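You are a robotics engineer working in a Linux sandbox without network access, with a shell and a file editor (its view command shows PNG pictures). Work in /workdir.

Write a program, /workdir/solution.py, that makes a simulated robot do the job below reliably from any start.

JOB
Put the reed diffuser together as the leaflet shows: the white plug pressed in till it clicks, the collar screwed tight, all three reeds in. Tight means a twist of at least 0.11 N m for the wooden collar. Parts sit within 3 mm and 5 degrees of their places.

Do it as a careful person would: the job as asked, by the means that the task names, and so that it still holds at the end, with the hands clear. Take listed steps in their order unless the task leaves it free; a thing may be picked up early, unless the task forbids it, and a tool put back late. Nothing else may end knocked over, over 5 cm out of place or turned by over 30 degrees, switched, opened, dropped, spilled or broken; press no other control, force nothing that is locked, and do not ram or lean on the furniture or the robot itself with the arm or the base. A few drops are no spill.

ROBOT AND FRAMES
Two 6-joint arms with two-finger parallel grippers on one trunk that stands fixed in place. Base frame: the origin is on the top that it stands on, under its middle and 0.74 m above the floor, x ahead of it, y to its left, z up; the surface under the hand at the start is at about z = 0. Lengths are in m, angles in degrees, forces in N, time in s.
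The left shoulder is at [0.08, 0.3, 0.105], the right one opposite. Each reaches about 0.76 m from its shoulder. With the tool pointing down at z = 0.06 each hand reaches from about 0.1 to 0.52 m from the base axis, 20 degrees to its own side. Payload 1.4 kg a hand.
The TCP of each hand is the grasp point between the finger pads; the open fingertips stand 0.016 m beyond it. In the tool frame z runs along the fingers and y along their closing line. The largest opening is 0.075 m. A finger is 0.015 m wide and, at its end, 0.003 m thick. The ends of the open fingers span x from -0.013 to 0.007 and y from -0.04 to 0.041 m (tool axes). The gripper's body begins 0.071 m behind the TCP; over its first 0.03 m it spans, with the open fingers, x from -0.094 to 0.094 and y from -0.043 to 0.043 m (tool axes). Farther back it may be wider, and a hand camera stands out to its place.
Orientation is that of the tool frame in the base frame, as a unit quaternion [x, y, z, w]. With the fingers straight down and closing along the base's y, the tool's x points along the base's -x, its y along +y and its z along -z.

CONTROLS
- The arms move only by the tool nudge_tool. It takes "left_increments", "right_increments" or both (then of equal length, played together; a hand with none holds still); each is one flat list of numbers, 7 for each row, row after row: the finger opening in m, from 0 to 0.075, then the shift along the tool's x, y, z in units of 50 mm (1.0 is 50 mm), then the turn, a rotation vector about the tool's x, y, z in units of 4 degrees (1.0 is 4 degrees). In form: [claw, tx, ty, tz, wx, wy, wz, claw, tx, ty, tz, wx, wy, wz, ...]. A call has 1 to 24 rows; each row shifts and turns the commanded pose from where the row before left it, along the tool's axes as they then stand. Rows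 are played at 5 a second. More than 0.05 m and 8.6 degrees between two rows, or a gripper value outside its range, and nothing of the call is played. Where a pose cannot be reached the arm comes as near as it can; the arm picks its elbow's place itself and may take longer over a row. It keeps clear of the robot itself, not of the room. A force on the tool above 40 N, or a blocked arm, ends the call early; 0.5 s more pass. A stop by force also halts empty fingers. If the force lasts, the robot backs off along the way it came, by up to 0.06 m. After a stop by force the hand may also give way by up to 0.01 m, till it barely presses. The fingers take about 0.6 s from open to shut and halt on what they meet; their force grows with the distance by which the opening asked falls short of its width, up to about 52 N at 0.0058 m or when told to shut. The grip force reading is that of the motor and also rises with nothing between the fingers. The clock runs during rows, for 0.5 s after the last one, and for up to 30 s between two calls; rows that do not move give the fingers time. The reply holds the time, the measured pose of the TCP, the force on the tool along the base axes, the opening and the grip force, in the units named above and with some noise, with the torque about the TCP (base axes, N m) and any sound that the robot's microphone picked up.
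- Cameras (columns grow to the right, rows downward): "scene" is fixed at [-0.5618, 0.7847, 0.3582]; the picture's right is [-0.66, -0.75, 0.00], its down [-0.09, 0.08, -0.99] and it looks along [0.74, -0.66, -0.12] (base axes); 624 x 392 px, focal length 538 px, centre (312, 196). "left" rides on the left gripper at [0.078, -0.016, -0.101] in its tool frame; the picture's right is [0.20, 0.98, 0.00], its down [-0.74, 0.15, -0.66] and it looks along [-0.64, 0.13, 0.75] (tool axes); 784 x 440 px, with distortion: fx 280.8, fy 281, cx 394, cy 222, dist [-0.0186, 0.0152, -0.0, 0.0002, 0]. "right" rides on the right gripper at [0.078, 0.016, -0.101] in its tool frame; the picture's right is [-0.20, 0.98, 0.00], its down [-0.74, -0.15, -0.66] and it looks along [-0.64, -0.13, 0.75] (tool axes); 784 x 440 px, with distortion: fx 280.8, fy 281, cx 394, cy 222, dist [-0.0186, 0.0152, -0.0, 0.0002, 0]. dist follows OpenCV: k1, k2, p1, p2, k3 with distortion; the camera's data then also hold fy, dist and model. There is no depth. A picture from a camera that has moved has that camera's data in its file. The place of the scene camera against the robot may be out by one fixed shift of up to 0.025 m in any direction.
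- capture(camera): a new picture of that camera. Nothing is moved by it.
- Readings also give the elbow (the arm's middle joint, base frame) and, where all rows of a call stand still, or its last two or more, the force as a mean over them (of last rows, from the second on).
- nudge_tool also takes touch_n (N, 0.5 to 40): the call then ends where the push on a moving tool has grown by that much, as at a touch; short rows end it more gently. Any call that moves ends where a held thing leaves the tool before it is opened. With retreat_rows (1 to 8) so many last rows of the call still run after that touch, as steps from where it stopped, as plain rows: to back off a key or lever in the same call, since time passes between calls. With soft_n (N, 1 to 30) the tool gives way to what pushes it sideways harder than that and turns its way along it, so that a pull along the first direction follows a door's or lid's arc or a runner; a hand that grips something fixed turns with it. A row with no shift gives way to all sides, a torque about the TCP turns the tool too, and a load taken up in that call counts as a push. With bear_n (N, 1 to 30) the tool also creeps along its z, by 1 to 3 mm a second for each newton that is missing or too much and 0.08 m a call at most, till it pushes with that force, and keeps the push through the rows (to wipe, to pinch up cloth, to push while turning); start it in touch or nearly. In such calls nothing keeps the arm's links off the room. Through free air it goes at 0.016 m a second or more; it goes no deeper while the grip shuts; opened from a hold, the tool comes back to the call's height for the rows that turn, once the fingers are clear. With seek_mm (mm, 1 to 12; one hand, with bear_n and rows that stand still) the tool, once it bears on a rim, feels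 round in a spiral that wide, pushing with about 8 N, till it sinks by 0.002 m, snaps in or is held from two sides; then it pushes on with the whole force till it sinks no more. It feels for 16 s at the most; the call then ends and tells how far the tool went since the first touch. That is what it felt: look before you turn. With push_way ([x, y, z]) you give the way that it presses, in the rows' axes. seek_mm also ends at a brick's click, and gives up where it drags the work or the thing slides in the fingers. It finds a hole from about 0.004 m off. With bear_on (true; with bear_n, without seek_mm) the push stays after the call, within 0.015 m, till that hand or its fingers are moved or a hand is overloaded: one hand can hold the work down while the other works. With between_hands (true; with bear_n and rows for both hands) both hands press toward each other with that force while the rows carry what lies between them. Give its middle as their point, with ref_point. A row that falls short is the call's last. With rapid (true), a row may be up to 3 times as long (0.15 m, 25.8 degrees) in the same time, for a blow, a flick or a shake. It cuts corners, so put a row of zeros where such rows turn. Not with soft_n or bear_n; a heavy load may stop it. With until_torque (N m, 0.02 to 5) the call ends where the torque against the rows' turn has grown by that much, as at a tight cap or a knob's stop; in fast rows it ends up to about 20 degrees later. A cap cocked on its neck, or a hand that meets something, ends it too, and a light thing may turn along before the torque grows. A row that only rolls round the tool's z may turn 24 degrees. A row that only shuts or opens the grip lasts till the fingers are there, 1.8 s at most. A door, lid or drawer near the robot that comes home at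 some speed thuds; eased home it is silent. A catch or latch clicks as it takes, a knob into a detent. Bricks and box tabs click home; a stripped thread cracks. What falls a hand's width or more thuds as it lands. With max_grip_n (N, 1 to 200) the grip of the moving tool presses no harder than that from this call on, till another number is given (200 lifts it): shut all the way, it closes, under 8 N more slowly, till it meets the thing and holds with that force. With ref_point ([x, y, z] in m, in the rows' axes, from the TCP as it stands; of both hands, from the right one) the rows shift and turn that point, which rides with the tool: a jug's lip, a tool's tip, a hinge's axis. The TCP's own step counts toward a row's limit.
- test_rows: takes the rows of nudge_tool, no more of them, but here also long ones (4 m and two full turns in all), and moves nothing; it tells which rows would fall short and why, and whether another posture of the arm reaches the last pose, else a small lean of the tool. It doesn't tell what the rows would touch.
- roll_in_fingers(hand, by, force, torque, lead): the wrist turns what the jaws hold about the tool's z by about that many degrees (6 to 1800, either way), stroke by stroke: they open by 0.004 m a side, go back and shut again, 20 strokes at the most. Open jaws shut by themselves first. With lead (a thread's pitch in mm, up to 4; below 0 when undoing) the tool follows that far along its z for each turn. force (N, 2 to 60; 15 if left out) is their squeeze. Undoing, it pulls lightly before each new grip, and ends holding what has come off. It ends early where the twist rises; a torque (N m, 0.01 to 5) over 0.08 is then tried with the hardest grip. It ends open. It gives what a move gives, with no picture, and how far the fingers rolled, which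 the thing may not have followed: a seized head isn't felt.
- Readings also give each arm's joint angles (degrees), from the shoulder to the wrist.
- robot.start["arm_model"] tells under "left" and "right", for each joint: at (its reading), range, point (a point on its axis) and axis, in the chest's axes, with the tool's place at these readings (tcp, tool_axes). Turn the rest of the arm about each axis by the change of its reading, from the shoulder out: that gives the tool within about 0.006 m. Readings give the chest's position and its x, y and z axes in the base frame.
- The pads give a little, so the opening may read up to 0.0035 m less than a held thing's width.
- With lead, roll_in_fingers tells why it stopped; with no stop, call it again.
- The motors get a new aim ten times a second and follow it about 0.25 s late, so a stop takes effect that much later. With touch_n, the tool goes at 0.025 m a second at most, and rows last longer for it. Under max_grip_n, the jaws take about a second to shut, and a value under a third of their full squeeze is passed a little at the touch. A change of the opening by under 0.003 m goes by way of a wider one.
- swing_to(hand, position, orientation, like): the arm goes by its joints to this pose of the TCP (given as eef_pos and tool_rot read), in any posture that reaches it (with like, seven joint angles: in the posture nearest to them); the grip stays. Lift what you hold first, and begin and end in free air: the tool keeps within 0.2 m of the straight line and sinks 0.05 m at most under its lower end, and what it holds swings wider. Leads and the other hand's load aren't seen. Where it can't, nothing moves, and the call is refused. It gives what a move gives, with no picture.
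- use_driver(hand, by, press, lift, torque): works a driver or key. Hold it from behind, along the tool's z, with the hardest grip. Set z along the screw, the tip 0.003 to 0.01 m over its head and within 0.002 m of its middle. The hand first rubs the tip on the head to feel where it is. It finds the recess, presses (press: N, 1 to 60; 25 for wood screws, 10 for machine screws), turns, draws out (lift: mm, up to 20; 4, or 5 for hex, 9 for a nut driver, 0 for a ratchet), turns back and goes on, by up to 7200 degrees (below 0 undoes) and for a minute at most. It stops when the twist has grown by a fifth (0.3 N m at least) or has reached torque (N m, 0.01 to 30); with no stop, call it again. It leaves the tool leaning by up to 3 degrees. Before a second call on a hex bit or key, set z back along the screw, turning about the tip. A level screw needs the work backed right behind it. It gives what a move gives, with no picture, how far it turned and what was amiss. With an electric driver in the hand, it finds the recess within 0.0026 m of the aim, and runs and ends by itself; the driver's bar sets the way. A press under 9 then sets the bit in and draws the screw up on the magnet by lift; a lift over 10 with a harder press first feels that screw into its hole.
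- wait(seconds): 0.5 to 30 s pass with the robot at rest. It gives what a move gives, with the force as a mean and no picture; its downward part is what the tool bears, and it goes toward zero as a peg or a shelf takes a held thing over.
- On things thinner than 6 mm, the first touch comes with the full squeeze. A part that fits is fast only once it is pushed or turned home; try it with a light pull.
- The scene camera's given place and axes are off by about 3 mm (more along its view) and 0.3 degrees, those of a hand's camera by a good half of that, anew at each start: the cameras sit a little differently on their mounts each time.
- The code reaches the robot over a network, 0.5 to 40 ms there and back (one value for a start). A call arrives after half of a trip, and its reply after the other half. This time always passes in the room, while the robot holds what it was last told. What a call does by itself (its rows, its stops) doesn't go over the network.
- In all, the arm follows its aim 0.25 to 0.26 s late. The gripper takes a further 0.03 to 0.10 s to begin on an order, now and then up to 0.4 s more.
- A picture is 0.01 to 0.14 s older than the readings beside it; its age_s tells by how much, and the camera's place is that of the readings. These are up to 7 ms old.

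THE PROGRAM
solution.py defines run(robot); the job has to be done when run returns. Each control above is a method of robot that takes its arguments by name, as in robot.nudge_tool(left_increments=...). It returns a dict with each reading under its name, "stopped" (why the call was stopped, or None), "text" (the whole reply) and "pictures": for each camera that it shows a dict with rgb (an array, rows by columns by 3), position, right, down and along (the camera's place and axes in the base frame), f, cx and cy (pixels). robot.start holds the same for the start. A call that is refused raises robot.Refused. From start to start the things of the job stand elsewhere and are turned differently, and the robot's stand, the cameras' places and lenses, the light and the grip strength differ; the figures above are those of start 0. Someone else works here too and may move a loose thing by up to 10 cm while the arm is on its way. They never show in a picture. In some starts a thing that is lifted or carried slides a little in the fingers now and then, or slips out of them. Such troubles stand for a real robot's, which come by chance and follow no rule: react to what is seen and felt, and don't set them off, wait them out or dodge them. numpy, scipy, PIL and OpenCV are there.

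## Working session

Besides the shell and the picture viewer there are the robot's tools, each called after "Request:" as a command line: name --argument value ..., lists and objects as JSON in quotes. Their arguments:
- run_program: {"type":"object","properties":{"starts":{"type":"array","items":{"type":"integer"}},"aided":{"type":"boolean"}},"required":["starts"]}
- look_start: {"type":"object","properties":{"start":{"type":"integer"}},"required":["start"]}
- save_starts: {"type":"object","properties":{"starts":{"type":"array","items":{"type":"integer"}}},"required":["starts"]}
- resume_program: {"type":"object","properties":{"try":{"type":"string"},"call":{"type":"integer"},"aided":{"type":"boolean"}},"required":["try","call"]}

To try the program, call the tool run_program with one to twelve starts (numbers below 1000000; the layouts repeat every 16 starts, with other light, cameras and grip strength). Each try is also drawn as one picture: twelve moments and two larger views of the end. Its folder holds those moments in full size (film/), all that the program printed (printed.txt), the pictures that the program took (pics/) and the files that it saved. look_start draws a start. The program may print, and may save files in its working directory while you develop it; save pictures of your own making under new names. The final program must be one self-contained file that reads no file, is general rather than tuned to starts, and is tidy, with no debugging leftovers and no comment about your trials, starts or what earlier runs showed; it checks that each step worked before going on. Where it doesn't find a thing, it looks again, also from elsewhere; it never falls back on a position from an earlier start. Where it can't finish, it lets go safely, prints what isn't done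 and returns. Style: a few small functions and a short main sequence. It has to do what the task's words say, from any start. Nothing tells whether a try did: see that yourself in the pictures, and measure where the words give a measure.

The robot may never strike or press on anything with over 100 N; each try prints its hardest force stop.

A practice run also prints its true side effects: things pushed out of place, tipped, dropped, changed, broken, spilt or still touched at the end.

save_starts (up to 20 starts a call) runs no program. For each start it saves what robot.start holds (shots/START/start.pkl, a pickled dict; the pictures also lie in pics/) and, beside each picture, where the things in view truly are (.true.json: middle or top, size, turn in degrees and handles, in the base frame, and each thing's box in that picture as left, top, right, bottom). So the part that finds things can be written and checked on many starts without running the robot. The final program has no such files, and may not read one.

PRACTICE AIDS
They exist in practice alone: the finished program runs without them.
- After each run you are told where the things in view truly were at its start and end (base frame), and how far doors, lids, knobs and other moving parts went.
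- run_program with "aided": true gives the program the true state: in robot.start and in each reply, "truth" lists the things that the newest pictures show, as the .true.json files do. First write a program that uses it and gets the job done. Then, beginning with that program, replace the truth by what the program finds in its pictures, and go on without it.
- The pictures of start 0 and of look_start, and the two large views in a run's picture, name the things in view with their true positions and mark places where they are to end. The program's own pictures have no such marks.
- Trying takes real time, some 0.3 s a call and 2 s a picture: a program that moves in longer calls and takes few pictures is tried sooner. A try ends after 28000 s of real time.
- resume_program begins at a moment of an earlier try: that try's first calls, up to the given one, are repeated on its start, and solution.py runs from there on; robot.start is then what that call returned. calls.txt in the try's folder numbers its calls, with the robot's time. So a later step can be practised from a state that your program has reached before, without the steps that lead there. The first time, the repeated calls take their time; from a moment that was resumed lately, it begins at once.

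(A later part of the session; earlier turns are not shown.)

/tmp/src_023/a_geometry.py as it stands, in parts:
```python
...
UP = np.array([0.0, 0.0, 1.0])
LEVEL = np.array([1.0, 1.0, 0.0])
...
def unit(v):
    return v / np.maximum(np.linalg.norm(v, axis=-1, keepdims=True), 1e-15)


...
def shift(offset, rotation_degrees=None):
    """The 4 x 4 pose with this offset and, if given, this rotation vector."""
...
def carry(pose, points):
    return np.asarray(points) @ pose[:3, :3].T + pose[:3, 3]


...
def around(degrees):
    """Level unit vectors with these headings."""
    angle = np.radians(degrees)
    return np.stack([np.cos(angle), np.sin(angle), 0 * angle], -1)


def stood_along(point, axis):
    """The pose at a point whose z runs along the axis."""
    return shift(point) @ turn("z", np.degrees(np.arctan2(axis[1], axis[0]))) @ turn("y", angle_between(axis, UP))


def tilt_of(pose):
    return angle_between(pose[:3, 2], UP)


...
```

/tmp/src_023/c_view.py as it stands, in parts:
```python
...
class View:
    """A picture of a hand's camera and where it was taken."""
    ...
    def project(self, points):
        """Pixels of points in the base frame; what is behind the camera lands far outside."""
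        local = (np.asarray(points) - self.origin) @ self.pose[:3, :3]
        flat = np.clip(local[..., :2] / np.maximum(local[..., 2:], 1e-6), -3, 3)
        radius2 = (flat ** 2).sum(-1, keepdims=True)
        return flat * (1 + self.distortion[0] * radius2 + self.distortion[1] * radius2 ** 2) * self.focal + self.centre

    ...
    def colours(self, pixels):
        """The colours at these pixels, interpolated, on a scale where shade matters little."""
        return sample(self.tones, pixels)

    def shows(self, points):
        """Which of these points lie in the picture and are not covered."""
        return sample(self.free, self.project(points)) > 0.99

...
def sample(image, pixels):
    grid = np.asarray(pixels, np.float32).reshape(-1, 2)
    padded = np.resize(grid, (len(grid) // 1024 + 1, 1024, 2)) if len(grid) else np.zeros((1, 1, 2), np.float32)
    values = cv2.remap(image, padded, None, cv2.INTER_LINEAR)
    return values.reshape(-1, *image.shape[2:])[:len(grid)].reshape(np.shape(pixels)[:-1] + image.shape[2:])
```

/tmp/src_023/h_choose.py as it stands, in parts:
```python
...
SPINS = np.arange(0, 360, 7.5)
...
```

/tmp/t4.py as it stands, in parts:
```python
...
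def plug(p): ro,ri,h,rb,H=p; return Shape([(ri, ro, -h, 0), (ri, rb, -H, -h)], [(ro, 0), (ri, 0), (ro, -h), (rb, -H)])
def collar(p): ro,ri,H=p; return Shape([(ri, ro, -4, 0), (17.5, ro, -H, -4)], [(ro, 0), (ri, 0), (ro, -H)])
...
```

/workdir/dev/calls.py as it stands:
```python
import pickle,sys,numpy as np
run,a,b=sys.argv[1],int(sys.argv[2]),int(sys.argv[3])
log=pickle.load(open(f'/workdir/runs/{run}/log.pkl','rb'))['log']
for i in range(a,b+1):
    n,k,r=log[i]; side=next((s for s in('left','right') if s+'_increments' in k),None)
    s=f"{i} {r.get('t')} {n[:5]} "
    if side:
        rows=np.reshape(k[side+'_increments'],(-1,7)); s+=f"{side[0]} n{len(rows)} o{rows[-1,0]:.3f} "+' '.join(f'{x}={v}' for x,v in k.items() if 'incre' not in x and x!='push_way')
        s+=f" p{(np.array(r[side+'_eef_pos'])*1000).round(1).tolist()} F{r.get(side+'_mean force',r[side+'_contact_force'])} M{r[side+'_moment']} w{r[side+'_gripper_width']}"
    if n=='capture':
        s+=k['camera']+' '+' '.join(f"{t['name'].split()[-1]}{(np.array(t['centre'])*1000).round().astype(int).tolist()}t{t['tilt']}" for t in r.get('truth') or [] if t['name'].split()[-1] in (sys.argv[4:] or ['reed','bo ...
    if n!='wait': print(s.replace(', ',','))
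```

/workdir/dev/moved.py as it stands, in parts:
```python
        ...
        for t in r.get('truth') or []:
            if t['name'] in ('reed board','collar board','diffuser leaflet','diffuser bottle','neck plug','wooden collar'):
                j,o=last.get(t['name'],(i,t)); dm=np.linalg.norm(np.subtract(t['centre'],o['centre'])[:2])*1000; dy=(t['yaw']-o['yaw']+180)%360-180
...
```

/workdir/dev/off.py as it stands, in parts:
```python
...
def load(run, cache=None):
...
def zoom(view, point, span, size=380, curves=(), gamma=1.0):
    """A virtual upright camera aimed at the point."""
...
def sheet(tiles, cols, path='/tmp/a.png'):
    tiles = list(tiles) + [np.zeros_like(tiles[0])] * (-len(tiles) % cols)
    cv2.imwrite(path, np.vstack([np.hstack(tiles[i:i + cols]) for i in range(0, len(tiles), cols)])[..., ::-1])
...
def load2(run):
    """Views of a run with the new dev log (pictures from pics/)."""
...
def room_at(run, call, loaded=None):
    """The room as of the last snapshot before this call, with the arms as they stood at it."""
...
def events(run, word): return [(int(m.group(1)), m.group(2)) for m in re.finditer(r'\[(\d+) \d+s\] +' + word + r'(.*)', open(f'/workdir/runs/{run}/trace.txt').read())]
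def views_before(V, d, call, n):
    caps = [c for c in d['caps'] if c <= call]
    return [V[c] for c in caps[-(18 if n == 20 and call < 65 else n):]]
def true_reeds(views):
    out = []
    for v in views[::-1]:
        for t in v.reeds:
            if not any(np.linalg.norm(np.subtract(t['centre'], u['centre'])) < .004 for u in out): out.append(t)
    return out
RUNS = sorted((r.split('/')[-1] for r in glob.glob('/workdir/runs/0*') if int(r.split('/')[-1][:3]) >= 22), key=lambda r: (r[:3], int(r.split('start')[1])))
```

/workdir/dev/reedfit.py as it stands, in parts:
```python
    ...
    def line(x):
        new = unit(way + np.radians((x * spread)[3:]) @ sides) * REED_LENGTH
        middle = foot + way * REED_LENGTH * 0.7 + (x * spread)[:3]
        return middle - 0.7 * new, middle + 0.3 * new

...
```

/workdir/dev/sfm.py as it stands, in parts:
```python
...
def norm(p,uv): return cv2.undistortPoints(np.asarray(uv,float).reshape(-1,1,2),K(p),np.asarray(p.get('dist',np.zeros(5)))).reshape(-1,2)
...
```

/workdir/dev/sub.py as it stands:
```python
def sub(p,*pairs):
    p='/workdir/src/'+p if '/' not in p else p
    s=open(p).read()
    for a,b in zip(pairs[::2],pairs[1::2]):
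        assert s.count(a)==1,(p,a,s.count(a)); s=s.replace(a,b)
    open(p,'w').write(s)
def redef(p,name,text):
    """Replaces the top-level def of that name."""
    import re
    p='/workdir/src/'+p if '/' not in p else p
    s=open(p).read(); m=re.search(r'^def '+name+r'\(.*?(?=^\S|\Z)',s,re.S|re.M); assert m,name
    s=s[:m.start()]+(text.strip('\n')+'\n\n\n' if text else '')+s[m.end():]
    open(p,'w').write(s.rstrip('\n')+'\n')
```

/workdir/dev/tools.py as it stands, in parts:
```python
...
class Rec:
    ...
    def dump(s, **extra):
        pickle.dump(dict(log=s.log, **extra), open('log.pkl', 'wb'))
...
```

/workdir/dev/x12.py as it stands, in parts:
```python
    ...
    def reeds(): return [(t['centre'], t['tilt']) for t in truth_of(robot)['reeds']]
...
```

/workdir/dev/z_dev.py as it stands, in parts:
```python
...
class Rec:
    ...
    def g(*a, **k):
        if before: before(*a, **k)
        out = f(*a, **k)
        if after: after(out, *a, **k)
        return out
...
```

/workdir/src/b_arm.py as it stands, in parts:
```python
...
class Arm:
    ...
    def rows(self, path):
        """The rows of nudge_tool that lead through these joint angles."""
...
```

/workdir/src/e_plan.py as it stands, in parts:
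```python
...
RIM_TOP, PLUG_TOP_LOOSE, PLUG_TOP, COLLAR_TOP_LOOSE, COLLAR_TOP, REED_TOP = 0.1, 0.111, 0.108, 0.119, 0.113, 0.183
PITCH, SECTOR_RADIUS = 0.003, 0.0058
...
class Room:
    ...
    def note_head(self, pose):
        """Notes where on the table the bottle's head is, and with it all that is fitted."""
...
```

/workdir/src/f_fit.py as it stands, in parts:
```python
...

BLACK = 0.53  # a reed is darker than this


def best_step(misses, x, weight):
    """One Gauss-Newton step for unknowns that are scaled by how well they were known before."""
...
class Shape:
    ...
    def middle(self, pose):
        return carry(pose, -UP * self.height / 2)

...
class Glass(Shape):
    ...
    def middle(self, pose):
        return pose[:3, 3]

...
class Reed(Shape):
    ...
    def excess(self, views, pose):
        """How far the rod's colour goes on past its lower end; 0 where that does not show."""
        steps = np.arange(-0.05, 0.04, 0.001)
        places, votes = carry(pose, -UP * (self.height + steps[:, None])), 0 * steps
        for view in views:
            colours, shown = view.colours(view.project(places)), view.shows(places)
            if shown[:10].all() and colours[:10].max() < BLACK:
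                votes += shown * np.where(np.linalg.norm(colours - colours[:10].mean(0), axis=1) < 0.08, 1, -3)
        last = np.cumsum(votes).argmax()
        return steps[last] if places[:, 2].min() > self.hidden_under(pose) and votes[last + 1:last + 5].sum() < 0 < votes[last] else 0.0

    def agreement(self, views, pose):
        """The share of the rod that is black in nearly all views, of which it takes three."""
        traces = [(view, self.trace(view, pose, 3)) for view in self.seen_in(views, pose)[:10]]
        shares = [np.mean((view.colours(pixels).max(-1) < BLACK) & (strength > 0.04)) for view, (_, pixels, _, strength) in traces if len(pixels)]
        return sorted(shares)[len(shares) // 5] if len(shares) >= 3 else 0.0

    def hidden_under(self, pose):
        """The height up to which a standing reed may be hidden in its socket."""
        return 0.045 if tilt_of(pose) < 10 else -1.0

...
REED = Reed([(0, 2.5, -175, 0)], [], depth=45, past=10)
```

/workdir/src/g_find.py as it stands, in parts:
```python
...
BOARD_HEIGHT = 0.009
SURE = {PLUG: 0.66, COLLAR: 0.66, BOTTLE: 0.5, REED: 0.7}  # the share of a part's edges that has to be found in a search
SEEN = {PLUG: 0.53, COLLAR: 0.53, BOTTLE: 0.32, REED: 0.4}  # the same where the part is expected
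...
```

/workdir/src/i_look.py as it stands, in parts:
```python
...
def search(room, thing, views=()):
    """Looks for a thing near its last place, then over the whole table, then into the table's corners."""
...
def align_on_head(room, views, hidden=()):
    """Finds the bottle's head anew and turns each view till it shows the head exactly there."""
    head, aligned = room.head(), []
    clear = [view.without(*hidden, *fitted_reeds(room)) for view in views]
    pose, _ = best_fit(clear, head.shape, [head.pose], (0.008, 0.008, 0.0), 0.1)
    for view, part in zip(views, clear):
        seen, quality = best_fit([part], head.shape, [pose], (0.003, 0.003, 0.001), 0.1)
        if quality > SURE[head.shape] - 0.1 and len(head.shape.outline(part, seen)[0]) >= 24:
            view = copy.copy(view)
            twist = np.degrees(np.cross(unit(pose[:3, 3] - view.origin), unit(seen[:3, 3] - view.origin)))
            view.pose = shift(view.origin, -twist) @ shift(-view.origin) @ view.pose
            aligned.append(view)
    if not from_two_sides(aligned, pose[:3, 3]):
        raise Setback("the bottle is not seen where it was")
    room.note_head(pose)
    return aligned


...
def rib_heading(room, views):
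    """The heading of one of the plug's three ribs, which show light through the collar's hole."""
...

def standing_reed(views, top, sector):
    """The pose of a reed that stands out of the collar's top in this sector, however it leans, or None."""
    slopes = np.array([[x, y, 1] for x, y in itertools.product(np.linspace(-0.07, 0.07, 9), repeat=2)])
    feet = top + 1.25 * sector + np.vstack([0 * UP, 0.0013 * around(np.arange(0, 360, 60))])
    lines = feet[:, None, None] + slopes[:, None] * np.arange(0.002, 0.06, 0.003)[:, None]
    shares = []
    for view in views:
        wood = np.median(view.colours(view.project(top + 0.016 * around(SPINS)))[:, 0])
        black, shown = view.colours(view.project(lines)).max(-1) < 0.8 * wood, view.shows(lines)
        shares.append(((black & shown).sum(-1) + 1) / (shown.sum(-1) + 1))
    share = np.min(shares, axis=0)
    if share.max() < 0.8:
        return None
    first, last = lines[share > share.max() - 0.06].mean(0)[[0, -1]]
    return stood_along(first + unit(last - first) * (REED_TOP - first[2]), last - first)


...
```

```bash
cd /workdir && cat > /tmp/e1.py <<'E'
exec(open('/workdir/dev/sub.py').read())
sub('f_fit.py','''BLACK = 0.53  # a reed is darker than this


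''','',
'''            if shown[:10].all() and colours[:10].max() < BLACK:''','''            if shown[:10].all() and self.is_black(view, pose, colours[:10]).all():''',
'''        shares = [np.mean((view.colours(pixels).max(-1) < BLACK) & (strength > 0.04)) for view, (_, pixels, _, strength) in traces if len(pixels)]
''','''        shares = [np.mean(self.is_black(view, pose, view.colours(pixels)) & (strength > 0.04))
                  for view, (_, pixels, _, strength) in traces if len(pixels)]
''',
'''    def hidden_under(self, pose):''','''    def is_black(self, view, pose, colours):
        """Which of these colours are dark enough for the rod; from afar, blur makes it paler."""
        return colours.max(-1) < 0.43 + 0.4 * np.linalg.norm(self.middle(pose) - view.origin)

    def hidden_under(self, pose):''')
sub('g_find.py','REED: 0.7}','REED: 0.83}')
redef('i_look.py','standing_reed','''
def darker_than_collar(view, top, points):
    wood = np.median(view.colours(view.project(top + 0.016 * around(SPINS)))[:, 0])
    return view.colours(view.project(points)).max(-1) < 0.8 * wood


def black_line(views, top, sector):
    """The line that rises from a sector of the plug and is blackest in all views: its black share and its pose as a reed."""
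    slopes = np.array([[x, y, 1] for x, y in itertools.product(np.linspace(-0.27, 0.27, 25), repeat=2) if np.hypot(x, y) < 0.28])
    feet = top - UP * 0.011 + sector + np.vstack([0 * UP, 0.0015 * around(np.arange(0, 360, 60))])
    lines = feet[:, None, None] + slopes[:, None] * np.arange(0.013, 0.075, 0.003)[:, None]
    shares = [1 - (view.shows(lines) & ~darker_than_collar(view, top, lines)).sum(-1) / (view.shows(lines).sum(-1) + 1) for view in views]
    share = np.min(shares, axis=0)
    first, last = lines[share > share.max() - 0.06].mean(0)[[0, -1]]
    return share.max(), stood_along(first + unit(last - first) * (REED_TOP - first[2]), last - first)


def own_black(view, top, pose, others):
    """The share of a reed's upper part that shows black beside the other reeds."""
    points = carry(pose, np.vstack([0.0015 * around(np.arange(0, 360, 60)) - UP * depth for depth in np.arange(0.008, 0.068, 0.003)]))
    own = view.shows(points) & darker_than_collar(view, top, points)
    for other in others:
        own &= abs(unit(np.cross(points - view.origin, other[:3, 2])) @ (other[:3, 3] - view.origin)) > REED.radius + 0.001
    return own.mean()


def standing_reeds(views, top, sectors):
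    """The poses of the reeds that stand in the plug, by the numbers of their sectors."""
    lines = sorted(((*black_line(views, top, sector), number) for number, sector in enumerate(sectors)), key=lambda line: line[0])
    poses = {number: pose for share, pose, number in lines if share > 0.8}
    for number, pose in list(poses.items()):
        others = [other for other in poses.values() if other is not pose]
        if max(own_black(view, top, pose, others) for view in views) < 0.3:
            del poses[number]
    return poses
''')
E
python /tmp/e1.py && cat > /tmp/r8.py <<'E'
exec(open('/workdir/dev/off.py').read())
for run in RUNS[int(sys.argv[1])::2]:
    L=load2(run); al=events(run,'aligned')
    for call,rest in events(run,'free '):
        a=[r for c,r in al if c<=call][-1]; n=int(a.split()[2]); head=np.array(eval(re.search(r'(\[[^\[]*\])$',a).group(1)))/1000
        room,V,d=room_at(run,call,L); views=views_before(V,d,call,n); room.collar.fitted=room.plug.fitted=True; room.turned=720; room.note_head(shift(head))
        C=np.array([v.truth['diffuser bottle'] for v in views if 'diffuser bottle' in v.truth][-1]['centre'])
        T=[t for t in true_reeds(views) if np.linalg.norm((t['centre']-C)[:2])<.015]
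        for r,t in itertools.zip_longest(room.reeds,T):
            r.fitted=t is not None
            if r.fitted: r.pose=shift((np.array(t['centre'])-C+head)*LEVEL+UP*REED_TOP)
        try: views=align_on_head(room,views)
        except Setback as e: print(run,call,e); continue
        top=room.collar.pose[:3,3]; secs=SECTOR_RADIUS*around(rib_heading(room,views)+np.array([60,180,300]))
        lines=[black_line(views,top,s) for s in secs]; P=standing_reeds(views,top,secs)
        cand=[p for s,p in lines if s>.8]
        print(run[2:3],run[9:],call,len(views),'OK ' if len(P)==len(T) else 'BAD',len(P),[round(t['tilt']) for t in T],' '.join(f'{s:.2f}'+(f'/{max(own_black(v,top,p,[o for o in cand if o is not p]) for v in views):.2f}/{tilt_of(p):.0f}' if s>.8 else '') for s,p in lines).replace('0.','.'),flush=True)
E
sed -i 's/SURE\[head.shape\] - 0.1/SEEN[head.shape]/' src/i_look.py
export OMP_NUM_THREADS=1; time (python /tmp/r8.py 0 > /tmp/o0 & python /tmp/r8.py 1 > /tmp/o1; wait); cat /tmp/o0 /tmp/o1
```

```text
2 0 352 4 OK  0 [] .14 .23 .14
2 0 401 2 OK  0 [] .23 .32 .18
2 0 446 4 OK  1 [0] 1.00/1.00/1 .77 .68
2 0 494 2 OK  1 [0] 1.00/.35/1 .73 .82/.26/10
2 0 539 2 OK  1 [3] 1.00/1.00/6 .68 .73
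2 2 428 4 OK  0 [] .18 .18 .18
2 2 515 2 OK  0 [] .27 .32 .18
2 2 611 2 OK  0 [] .37 .32 .25
2 2 657 2 OK  0 [] .27 .27 .23
2 4 610 4 OK  0 [] .18 .18 .18
2 4 693 4 OK  1 [0] 1.00/1.00/2 .64 .73
2 4 764 4 OK  2 [0, 2] 1.00/.33/2 1.00/1.00/5 .91/.09/8
2 4 812 2 OK  2 [0, 2] 1.00/.26/3 1.00/1.00/3 .95/.31/7
2 6 380 4 OK  0 [] .14 .18 .12
2 6 451 4 OK  1 [2] 1.00/1.00/4 .73 .59
2 8 450 4 OK  0 [] .25 .18 .25
2 8 518 4 BAD 2 [2] 1.00/.42/5 .90/.33/10 .80
2 8 632 4 OK  1 [2] 1.00/1.00/4 .77 .64
2 8 747 4 OK  1 [2] 1.00/1.00/5 .77 .73
2 10 369 4 OK  0 [] .18 .23 .18
2 10 429 2 OK  0 [] .21 .32 .26
2 10 512 4 OK  1 [1] 1.00/1.00/2 .68 .73
2 10 557 2 OK  1 [1] 1.00/.16/2 .82/.08/8 .68
3 12 346 4 OK  0 [] .27 .27 .23
3 12 391 3 OK  0 [] .27 .32 .32
3 12 420 3 OK  0 [] .27 .36 .32
3 12 453 3 OK  0 [] .27 .23 .23
3 12 484 3 OK  0 [] .32 .36 .23
3 12 511 3 OK  0 [] .41 .36 .27
3 14 293 4 OK  0 [] .23 .23 .23
3 14 364 4 OK  1 [3] 1.00/.30/6 .91/.12/8 .64
3 14 450 4 OK  2 [3, 0] 1.00/1.00/5 1.00/1.00/1 .77
3 14 493 3 OK  2 [3, 0] 1.00/1.00/6 1.00/1.00/1 .73
3 14 540 4 OK  3 [3, 0, 0] 1.00/1.00/5 1.00/.97/0 1.00/1.00/1
3 16 289 4 OK  0 [] .14 .18 .14
3 16 359 4 OK  1 [0] 1.00/1.00/1 .77 .77
3 16 441 4 OK  2 [0, 0] 1.00/.31/0 1.00/1.00/1 .86/.15/8
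3 16 531 3 OK  2 [0, 11] 1.00/1.00/0 1.00/1.00/12 .64
3 16 583 3 OK  2 [0, 14] 1.00/1.00/1 1.00/1.00/14 .68
3 16 636 3 OK  2 [0, 10] 1.00/1.00/1 1.00/1.00/12 .77
3 16 679 4 OK  3 [0, 7, 6] 1.00/.38/6 1.00/.88/7 .95/.42/10
3 16 740 4 BAD 2 [0, 7, 6] 1.00/.99/1 1.00/.36/6 .95/.23/14
3 18 289 4 OK  0 [] .18 .18 .18
3 18 347 4 OK  1 [2] 1.00/1.00/5 .59 .77
3 18 387 3 OK  1 [2] 1.00/1.00/5 .64 .64
3 18 476 4 OK  2 [2, 3] 1.00/1.00/5 1.00/.33/5 .82/.11/9
3 18 585 4 OK  3 [2, 3, 1] 1.00/.58/5 1.00/1.00/5 1.00/1.00/3
3 20 580 4 OK  0 [] .18 .14 .14
3 20 663 4 OK  1 [0] 1.00/1.00/1 .64 .77
3 20 747 4 OK  2 [0, 0] 1.00/1.00/1 1.00/1.00/1 .73
3 20 809 3 OK  2 [0, 0] 1.00/.69/2 1.00/.59/1 .95/.05/8
3 20 867 4 OK  3 [0, 0, 1] 1.00/.30/3 1.00/1.00/2 1.00/.47/5
3 22 325 4 OK  0 [] .18 .18 .14
3 22 397 4 OK  1 [0] 1.00/1.00/1 .68 .68
3 22 456 4 OK  2 [0, 0] 1.00/1.00/1 1.00/.28/1 .86/.09/8
3 22 572 3 OK  2 [0, 9] 1.00/.16/1 1.00/1.00/10 .82/.14/8
3 22 643 3 OK  2 [9, 13] .59 1.00/.97/10 1.00/.99/14
3 22 746 3 OK  2 [9, 13] .55 1.00/1.00/9 1.00/1.00/14
3 22 841 4 OK  3 [9, 15, 7] 1.00/.91/8 1.00/1.00/9 1.00/.61/14
3 22 981 4 OK  3 [9, 15, 7] 1.00/1.00/9 1.00/1.00/9 1.00/1.00/15
2 1 402 4 OK  0 [] .14 .18 .14
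2 1 515 2 OK  0 [] .27 .27 .27
2 1 608 4 OK  1 [2] 1.00/.32/5 .68 .82/.07/10
2 1 656 2 OK  0 [] .27 .33 .23
2 3 533 4 OK  0 [] .14 .17 .14
2 3 641 4 OK  1 [1] 1.00/1.00/3 .64 .68
2 3 689 2 OK  1 [1] 1.00/1.00/2 .77 .73
2 3 788 2 OK  1 [0] 1.00/.25/0 .91/.16/9 .77
2 3 822 2 OK  1 [0] 1.00/.29/0 .64 .82/.10/8
2 5 400 4 OK  0 [] .14 .21 .14
2 5 510 2 OK  0 [] .32 .27 .23
2 5 572 2 OK  0 [] .27 .27 .23
2 5 618 2 OK  0 [] .32 .32 .27
2 7 435 4 OK  0 [] .14 .14 .14
2 7 493 4 OK  1 [1] 1.00/.32/4 .82/.11/7 .55
2 9 363 4 OK  0 [] .14 .18 .14
2 9 444 4 OK  1 [0] 1.00/1.00/1 .77 .77
2 9 490 2 OK  1 [0] 1.00/.33/2 .73 .86/.19/8
2 11 324 4 OK  0 [] .14 .19 .19
2 11 406 4 OK  1 [0] 1.00/1.00/1 .77 .64
2 11 517 2 OK  1 [0] 1.00/.15/1 .91/.12/8 .73
2 11 599 2 OK  1 [0] 1.00/.08/1 1.00/.07/8 .72
2 11 647 2 OK  1 [0] 1.00/.33/1 .82/.14/8 .80
3 13 365 4 OK  0 [] .14 .18 .18
3 13 428 4 OK  0 [] .18 .18 .14
3 13 522 4 OK  1 [0] 1.00/1.00/1 .73 .68
3 13 596 4 OK  1 [0] 1.00/1.00/1 .68 .68
3 13 666 4 OK  2 [0, 0] 1.00/.39/1 1.00/1.00/1 .86/.08/8
3 13 779 3 OK  2 [2, 0] 1.00/1.00/3 1.00/1.00/0 .77
3 13 838 4 BAD 2 [2, 0, 1] 1.00/1.00/3 1.00/1.00/1 1.00/.24/3
3 15 420 4 OK  0 [] .18 .14 .14
3 15 486 4 OK  0 [] .18 .14 .09
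3 15 559 4 OK  1 [1] 1.00/1.00/1 .77 .77
3 15 619 4 OK  2 [0, 0] 1.00/.20/0 1.00/1.00/0 .86/.12/10
3 15 694 4 OK  3 [0, 0, 0] 1.00/1.00/0 1.00/1.00/0 1.00/1.00/1
3 17 347 4 OK  0 [] .18 .18 .18
3 17 406 4 OK  1 [2] 1.00/1.00/5 .59 .77
3 17 514 4 OK  2 [0, 0] 1.00/1.00/1 1.00/.23/0 .91/.20/9
3 17 585 4 BAD 2 [0, 0, 0] 1.00/.14/4 1.00/.57/4 1.00/.29/4
3 19 302 4 OK  0 [] .14 .18 .14
3 19 386 4 OK  1 [2] 1.00/1.00/5 .64 .64
3 19 472 4 OK  2 [2, 1] 1.00/.32/4 1.00/1.00/3 1.00/.14/7
3 19 534 4 BAD 2 [2, 1, 2] 1.00/.57/6 1.00/1.00/3 1.00/.19/5
3 21 333 4 OK  0 [] .09 .18 .14
3 21 393 4 OK  1 [0] 1.00/1.00/1 .68 .59
3 21 488 4 OK  2 [0, 2] 1.00/1.00/1 1.00/.33/3 1.00/.01/6
3 23 344 4 OK  0 [] .18 .23 .18
3 23 406 4 OK  1 [2] 1.00/1.00/5 .59 .68
3 23 523 3 OK  1 [2] 1.00/.33/5 .64 .82/.22/9
3 23 600 4 OK  2 [2, 2] 1.00/1.00/5 1.00/.30/5 .82/.12/12
3 23 673 4 OK  3 [2, 2, 1] 1.00/.79/4 1.00/1.00/5 1.00/1.00/1
real	1m48.212s
user	3m14.468s
sys	0m2.068s
```

```bash
cd /workdir && cat > /tmp/r9.py <<'E'
exec(open('/workdir/dev/off.py').read())
out=[]
for run in RUNS[int(sys.argv[1])::2]:
    L=load2(run); al=events(run,'aligned')
    for call,rest in events(run,'free '):
        a=[r for c,r in al if c<=call][-1]; n=int(a.split()[2]); head=np.array(eval(re.search(r'(\[[^\[]*\])$',a).group(1)))/1000
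        room,V,d=room_at(run,call,L); views=views_before(V,d,call,n); room.collar.fitted=room.plug.fitted=True; room.turned=720; room.note_head(shift(head))
        C=np.array([v.truth['diffuser bottle'] for v in views if 'diffuser bottle' in v.truth][-1]['centre'])
        T=[t for t in true_reeds(views) if np.linalg.norm((t['centre']-C)[:2])<.015]
        for r,t in itertools.zip_longest(room.reeds,T):
            r.fitted=t is not None
            if r.fitted: r.pose=shift((np.array(t['centre'])-C+head)*LEVEL+UP*REED_TOP)
        try: views=align_on_head(room,views)
        except Setback as e: continue
        top=room.collar.pose[:3,3]; secs=SECTOR_RADIUS*around(rib_heading(room,views)+np.array([60,180,300]))
        out.append((run,call,top,secs,T,[{k:x for k,x in v.__dict__.items() if k in('rgb','focal','centre','distortion','pose','origin','tool')}|{'free':v.free.astype(np.uint8)} for v in views]))
pickle.dump(out,open(f'/tmp/fs{sys.argv[1]}.pkl','wb'))
E
export OMP_NUM_THREADS=1; time (python /tmp/r9.py 0 > /tmp/o0 & python /tmp/r9.py 1 > /tmp/o1; wait); cat /tmp/o0 /tmp/o1
cat > /tmp/r10.py <<'E'
exec(open('/workdir/dev/off.py').read())
def cases(k):
    for run,call,top,secs,T,vs in pickle.load(open(f'/tmp/fs{k}.pkl','rb')):
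        views=[]
        for dd in vs:
            v=View.__new__(View); v.__dict__.update(dd); v.free=v.free.astype(np.float32); v.tones=np.sqrt(v.rgb.astype(np.float32)/255); views.append(v)
        yield run,call,top,secs,T,views
E
```

```text
real	0m36.345s
user	1m4.109s
sys	0m3.552s
```

```bash
cd /workdir && cat > /tmp/r11.py <<'E'
exec(open('/tmp/r10.py').read())
GAIN={}
def standing_reeds(views, top, sectors):
    steps = np.array([[x, y, 0] for x, y in itertools.product(np.linspace(-1, 1, 25), repeat=2) if np.hypot(x, y) < 1.02])
    feet = top - UP * 0.011 + np.vstack([0 * UP, *(radius * around(np.arange(0, 360, 360/n)) for radius,n in ((0.0012,6),(0.0024,12)))])
    lines = (feet[:, None, None] + (UP + 0.27 * steps)[:, None] * np.arange(0.013, 0.075, 0.004)[:, None]).reshape(-1, 16, 3)
    merits, pixels = [], []
    for view in views:
        wood = np.median(view.colours(view.project(top + 0.016 * around(SPINS)))[:, 0])
        merits.append(np.where(view.tones.max(2) < 0.8 * wood, 1, -PEN).astype(np.float32) * view.free)
        flanks = np.outer([-0.0015, 0.0015], unit(np.cross(UP, top - view.origin)))
        pixels.append([view.project(lines[:, :, None] + sector + flanks) for sector in sectors])
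    poses = {}
    for number in [0, 1, 2] * 3:
        poses.pop(number, None)
        gain = 0
        for view, merit, px in zip(views, merits, pixels):
            cover = np.zeros(merit.shape, np.uint8)
            for pose in poses.values():
                cv2.fillConvexPoly(cover, cv2.convexHull((view.project(carry(pose,np.vstack([around(np.arange(0,360,30))*RAD-UP*z for z in (0,.075)])))*16).round().astype(np.int32)), 1, shift=4)
            gain = gain + sample(np.where(cover, np.minimum(merit,0), merit), px[number]).mean((1, 2)) / len(views)
        GAIN[number]=gain.max()
        if gain.max() > THR:
            first, last = lines[gain.argmax()][[0, -1]] + sectors[number]
            poses[number] = stood_along(first + unit(last - first) * (REED_TOP - first[2]), last - first)
    return poses
PEN,RAD,THR=map(float,sys.argv[2:5]); R=[];F=[]; t0=time.time()
for run,call,top,secs,T,views in cases(sys.argv[1]):
    if not T: continue
    P=standing_reeds(views,top,secs); g=sorted(GAIN.values())[::-1]; R+=g[:len(T)]; F+=g[len(T):]
    if len(P)!=len(T) or min(g[:len(T)])<.3 or max(g[len(T):],default=0)>.1: print(run,call,len(views),len(P),[round(t['tilt']) for t in T],np.round(g,2),[round(tilt_of(p)) for p in P.values()],flush=True)
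print('real',np.round(sorted(R)[:8],2),'ghost',np.round(sorted(F)[::-1][:8],2),round(time.time()-t0))
E
export OMP_NUM_THREADS=1; for p in "2 .003 .15" ; do echo $p; python /tmp/r11.py 0 $p > /tmp/o0 & python /tmp/r11.py 1 $p > /tmp/o1; wait; cat /tmp/o0 /tmp/o1; done
```

```text
2 .003 .15
022_start8 518 4 1 [2] [0.99 0.12 0.07] [3]
023_start16 679 4 3 [0, 7, 6] [0.65 0.42 0.18] [0, 5, 15]
023_start16 740 4 2 [0, 7, 6] [0.98 0.97 0.09] [1, 8]
real [0.09 0.18 0.38 0.42 0.47 0.52 0.52 0.58] ghost [ 0.12  0.09  0.07 -0.02 -0.12 -0.13 -0.15 -0.15] 52
real [0.36 0.41 0.5  0.52 0.53 0.67 0.68 0.68] ghost [-0.08 -0.12 -0.13 -0.15 -0.16 -0.19 -0.19 -0.19] 46
```

```bash
cd /workdir && cat > /tmp/r12.py <<'E'
src=open('/tmp/r11.py').read().split('PEN,RAD,THR=')[0]; exec(src); PEN,RAD,THR=2,.003,.05
tiles=[]
for run,call,top,secs,T,views in cases(0):
    if (run,call) in (('022_start8',518),('023_start16',679),('023_start16',740)):
        P=standing_reeds(views,top,secs); print(run,[(np.round((np.array(t['centre'])-top)*1000,1),t['tilt']) for t in T],np.round(secs*1000,1).tolist())
        for v in views: tiles.append(zoom(v,top+UP*.03,.11,300,[carry(p,-UP*np.arange(0,.08,.008)[:,None]) for p in P.values()]+[top-UP*.008+secs],.7))
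sheet(tiles,4)
E
python /tmp/r12.py
```

```text
022_start8 [(array([ -6.7,  -4.1, -18. ]), 2)] [[-5.7, 0.8, 0.0], [2.2, -5.4, 0.0], [3.6, 4.6, 0.0]]
023_start16 [(array([ -4.3,   4.1, -18. ]), 0), (array([ -4.3,  -3.9, -19. ]), 7), (array([  0.7,  -6.9, -19. ]), 6)] [[-3.9, 4.3, 0.0], [-1.8, -5.5, 0.0], [5.7, 1.2, 0.0]]
023_start16 [(array([ -4.6,   3.7, -18. ]), 0), (array([ -4.6,  -4.3, -19. ]), 7), (array([  0.4,  -7.3, -19. ]), 6)] [[-3.7, 4.4, 0.0], [-2.0, -5.5, 0.0], [5.7, 1.0, 0.0]]
```

View /tmp/a.png

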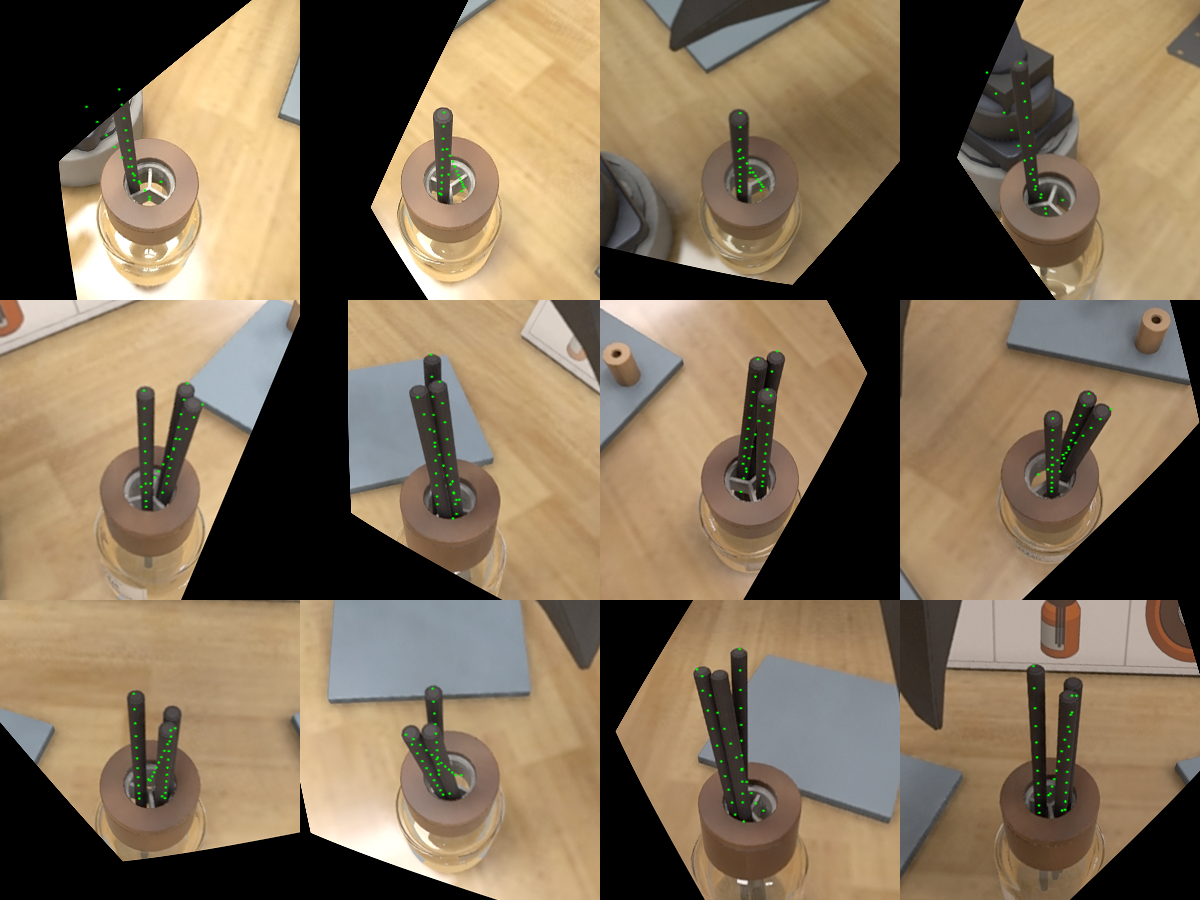

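```bash
cd /workdir && export OMP_NUM_THREADS=1; for p in "4 .003 .2" ; do echo $p; python /tmp/r11.py 0 $p > /tmp/o0 & python /tmp/r11.py 1 $p > /tmp/o1; wait; cat /tmp/o0 /tmp/o1; done
cat > /tmp/f1.py <<'E'
import pickle,glob,numpy as np
F=[];Z=[]
for f in glob.glob('/workdir/runs/023*/log.pkl'):
    for name,kw,r in pickle.load(open(f,'rb'))['log']:
        if name=='nudge_tool' and len(kw)==1:
            k=list(kw)[0]; side=k.split('_')[0]; rows=np.reshape(kw[k],(-1,7))
            if side+'_mean force' in r and len(rows)>4 and not abs(rows[-3:,1:]).any() and abs(rows[0,1:]).any() and np.linalg.norm(rows[0,1:4])<.09 and rows[0,0]==0 and r[side+'_gripper_width']<.008: F.append(r[side+'_mean force'])
F=np.array(F); print(len(F),'reed descents: |F| pct',np.percentile(np.linalg.norm(F,axis=1),[50,90,99,100]).round(1),'max abs',abs(F).max(0),'mean',F.mean(0).round(1))
E
python /tmp/f1.py
```

```text
4 .003 .2
023_start16 679 4 2 [0, 7, 6] [0.94 0.9  0.1 ] [0, 5]
023_start16 740 4 2 [0, 7, 6] [ 0.98  0.96 -0.06] [1, 8]
real [-0.06  0.1   0.38  0.44  0.5   0.52  0.54  0.54] ghost [-0.1  -0.2  -0.26 -0.32 -0.35 -0.37 -0.39 -0.45] 52
real [0.34 0.39 0.4  0.43 0.49 0.51 0.58 0.66] ghost [-0.16 -0.31 -0.36 -0.4  -0.43 -0.47 -0.49 -0.51] 43
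69 reed descents: |F| pct [ 3.1  5.2 12.3 13.4] max abs [ 3.28  4.53 13.21] mean [ 1.4 -0.5  2.5]
```

```bash
cd /workdir && cat > /tmp/f1.py <<'E'
import pickle,glob,numpy as np
for f in sorted(glob.glob('/workdir/runs/023*/log.pkl')):
    line=[]
    for i,(name,kw,r) in enumerate(pickle.load(open(f,'rb'))['log']):
        if name=='nudge_tool' and len(kw)==1:
            k=list(kw)[0]; side=k.split('_')[0]; rows=np.reshape(kw[k],(-1,7))
            if side+'_mean force' in r and len(rows)>4 and not abs(rows[-3:,1:]).any() and abs(rows[0,1:]).any() and np.linalg.norm(rows[0,1:4])<.09 and rows[0,0]==0 and r[side+'_gripper_width']<.008: line.append(f"{i}:"+','.join('%.1f'%x for x in r[side+'_mean force']))
    print(f[23:26],' '.join(line))
E
python /tmp/f1.py; python dev/calls.py 023_start17 385 400 2>&1 | cut -c1-200
```

```text
12/ 
13/ 503:1.9,-4.1,2.3 504:1.8,-3.9,2.3 647:0.7,-3.9,1.7 648:0.5,-3.9,1.2 819:0.5,0.2,1.8 820:0.6,0.4,1.5
14/ 345:0.5,-0.6,1.6 346:0.9,-0.7,1.9 429:0.2,-1.0,2.1 430:0.6,-1.4,1.7 519:0.2,1.6,1.8 520:0.0,2.7,2.2
15/ 540:0.6,-0.1,1.8 541:0.4,-0.1,1.8 598:0.4,0.0,2.0 599:0.5,0.0,0.3 674:0.6,-0.8,1.7 675:0.5,-0.3,1.4
16/ 340:0.7,1.1,1.5 341:1.0,1.0,1.6 422:2.0,2.2,2.5 423:1.6,2.0,2.2 503:-0.5,-0.9,11.7 555:-1.6,-1.6,13.2 607:-0.4,-0.9,10.9 660:0.6,0.4,6.4 661:0.8,0.6,4.5
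17/ 386:1.3,-0.3,1.9 387:1.9,-1.5,1.7 495:1.1,1.9,1.4 496:1.3,2.6,1.7 566:1.5,-2.0,1.5 567:1.4,-1.6,1.8
18/ 328:0.8,-1.4,1.5 329:1.6,-2.3,1.9 457:1.1,-2.0,1.9 458:1.7,-1.8,1.8 565:0.6,1.3,1.4 566:0.9,1.7,1.9
19/ 366:2.9,-1.4,2.2 367:2.8,-1.0,1.9 451:2.9,-1.3,2.2 452:2.7,-1.5,1.6 513:2.8,-0.4,2.0 514:2.8,-0.9,1.8
20/ 643:2.3,-1.9,2.8 644:1.8,-1.9,2.1 728:1.7,-1.4,1.8 729:1.6,-0.4,1.5 846:1.6,-1.8,1.9 847:2.0,-1.4,1.7
21/ 373:0.9,-1.2,0.4 374:2.2,-2.3,2.0 469:1.8,-1.7,1.3 470:3.1,-2.4,2.1
22/ 378:2.9,-2.5,2.3 379:2.9,-2.4,2.0 437:2.7,-1.9,2.3 438:2.1,-1.7,1.8 613:3.3,4.2,4.9 614:0.0,0.2,10.2 821:2.6,4.5,2.2 822:2.1,3.6,2.1
23/ 385:2.9,-3.3,2.5 386:2.5,-3.2,2.4 581:1.7,1.3,2.0 582:1.2,1.7,1.1 653:0.5,1.3,1.4 654:1.0,1.6,1.6
385 573.0 nudge l n1 o0.000  p[276.9,33.2,249.3] F[3.3,-2.2,3.4] M[0.0,-0.02,-0.06] w0.0042
386 575.1 nudge l n8 o0.000  p[276.1,33.0,229.3] F[1.27,-0.35,1.92] M[0.01,0.01,-0.04] w0.0042
387 577.3 nudge l n8 o0.000  p[275.9,32.4,212.3] F[1.92,-1.49,1.68] M[0.02,0.02,-0.04] w0.0042
388 578.4 nudge l n3 o0.014  p[277.1,32.7,212.5] F[-1.04,0.77,-1.27] M[-0.03,0.01,0.05] w0.014
389 579.7 nudge l n4 o0.014  p[261.8,62.4,250.1] F[-0.8,-0.7,-2.4] M[-0.03,-0.06,0.03] w0.014
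390 582.3 nudge l n10 o0.014  p[265.0,333.1,307.5] F[0.7,0.2,2.0] M[0.01,-0.05,0.06] w0.014
391 585.2 nudge r n11 o0.075  p[262.7,-337.1,306.4] F[-0.5,-1.0,1.2] M[0.0,-0.02,0.06] w0.075
392 592.2 nudge l n18 o0.075  p[193.9,20.0,181.9] F[-0.4,2.3,-1.2] M[0.01,-0.01,0.05] w0.074
394 None captu left bottle[272,23,50]t0 reed[276,29,95]t2 reed[249,-135,97]t1 reed[297,-173,97]t1
395 597.4 nudge l n17 o0.075  p[318.6,-54.4,187.3] F[-1.9,0.7,0.2] M[0.08,0.01,-0.05] w0.074
397 None captu left bottle[272,23,50]t0 reed[276,29,95]t2 reed[249,-135,97]t1 reed[297,-173,97]t1
398 602.3 nudge l n16 o0.075  p[264.7,336.0,304.3] F[1.1,1.4,2.5] M[-0.09,-0.03,0.01] w0.074
399 611.6 nudge r n21 o0.075  p[181.1,32.1,158.0] F[0.2,4.1,2.7] M[-0.04,-0.03,0.01] w0.075
```

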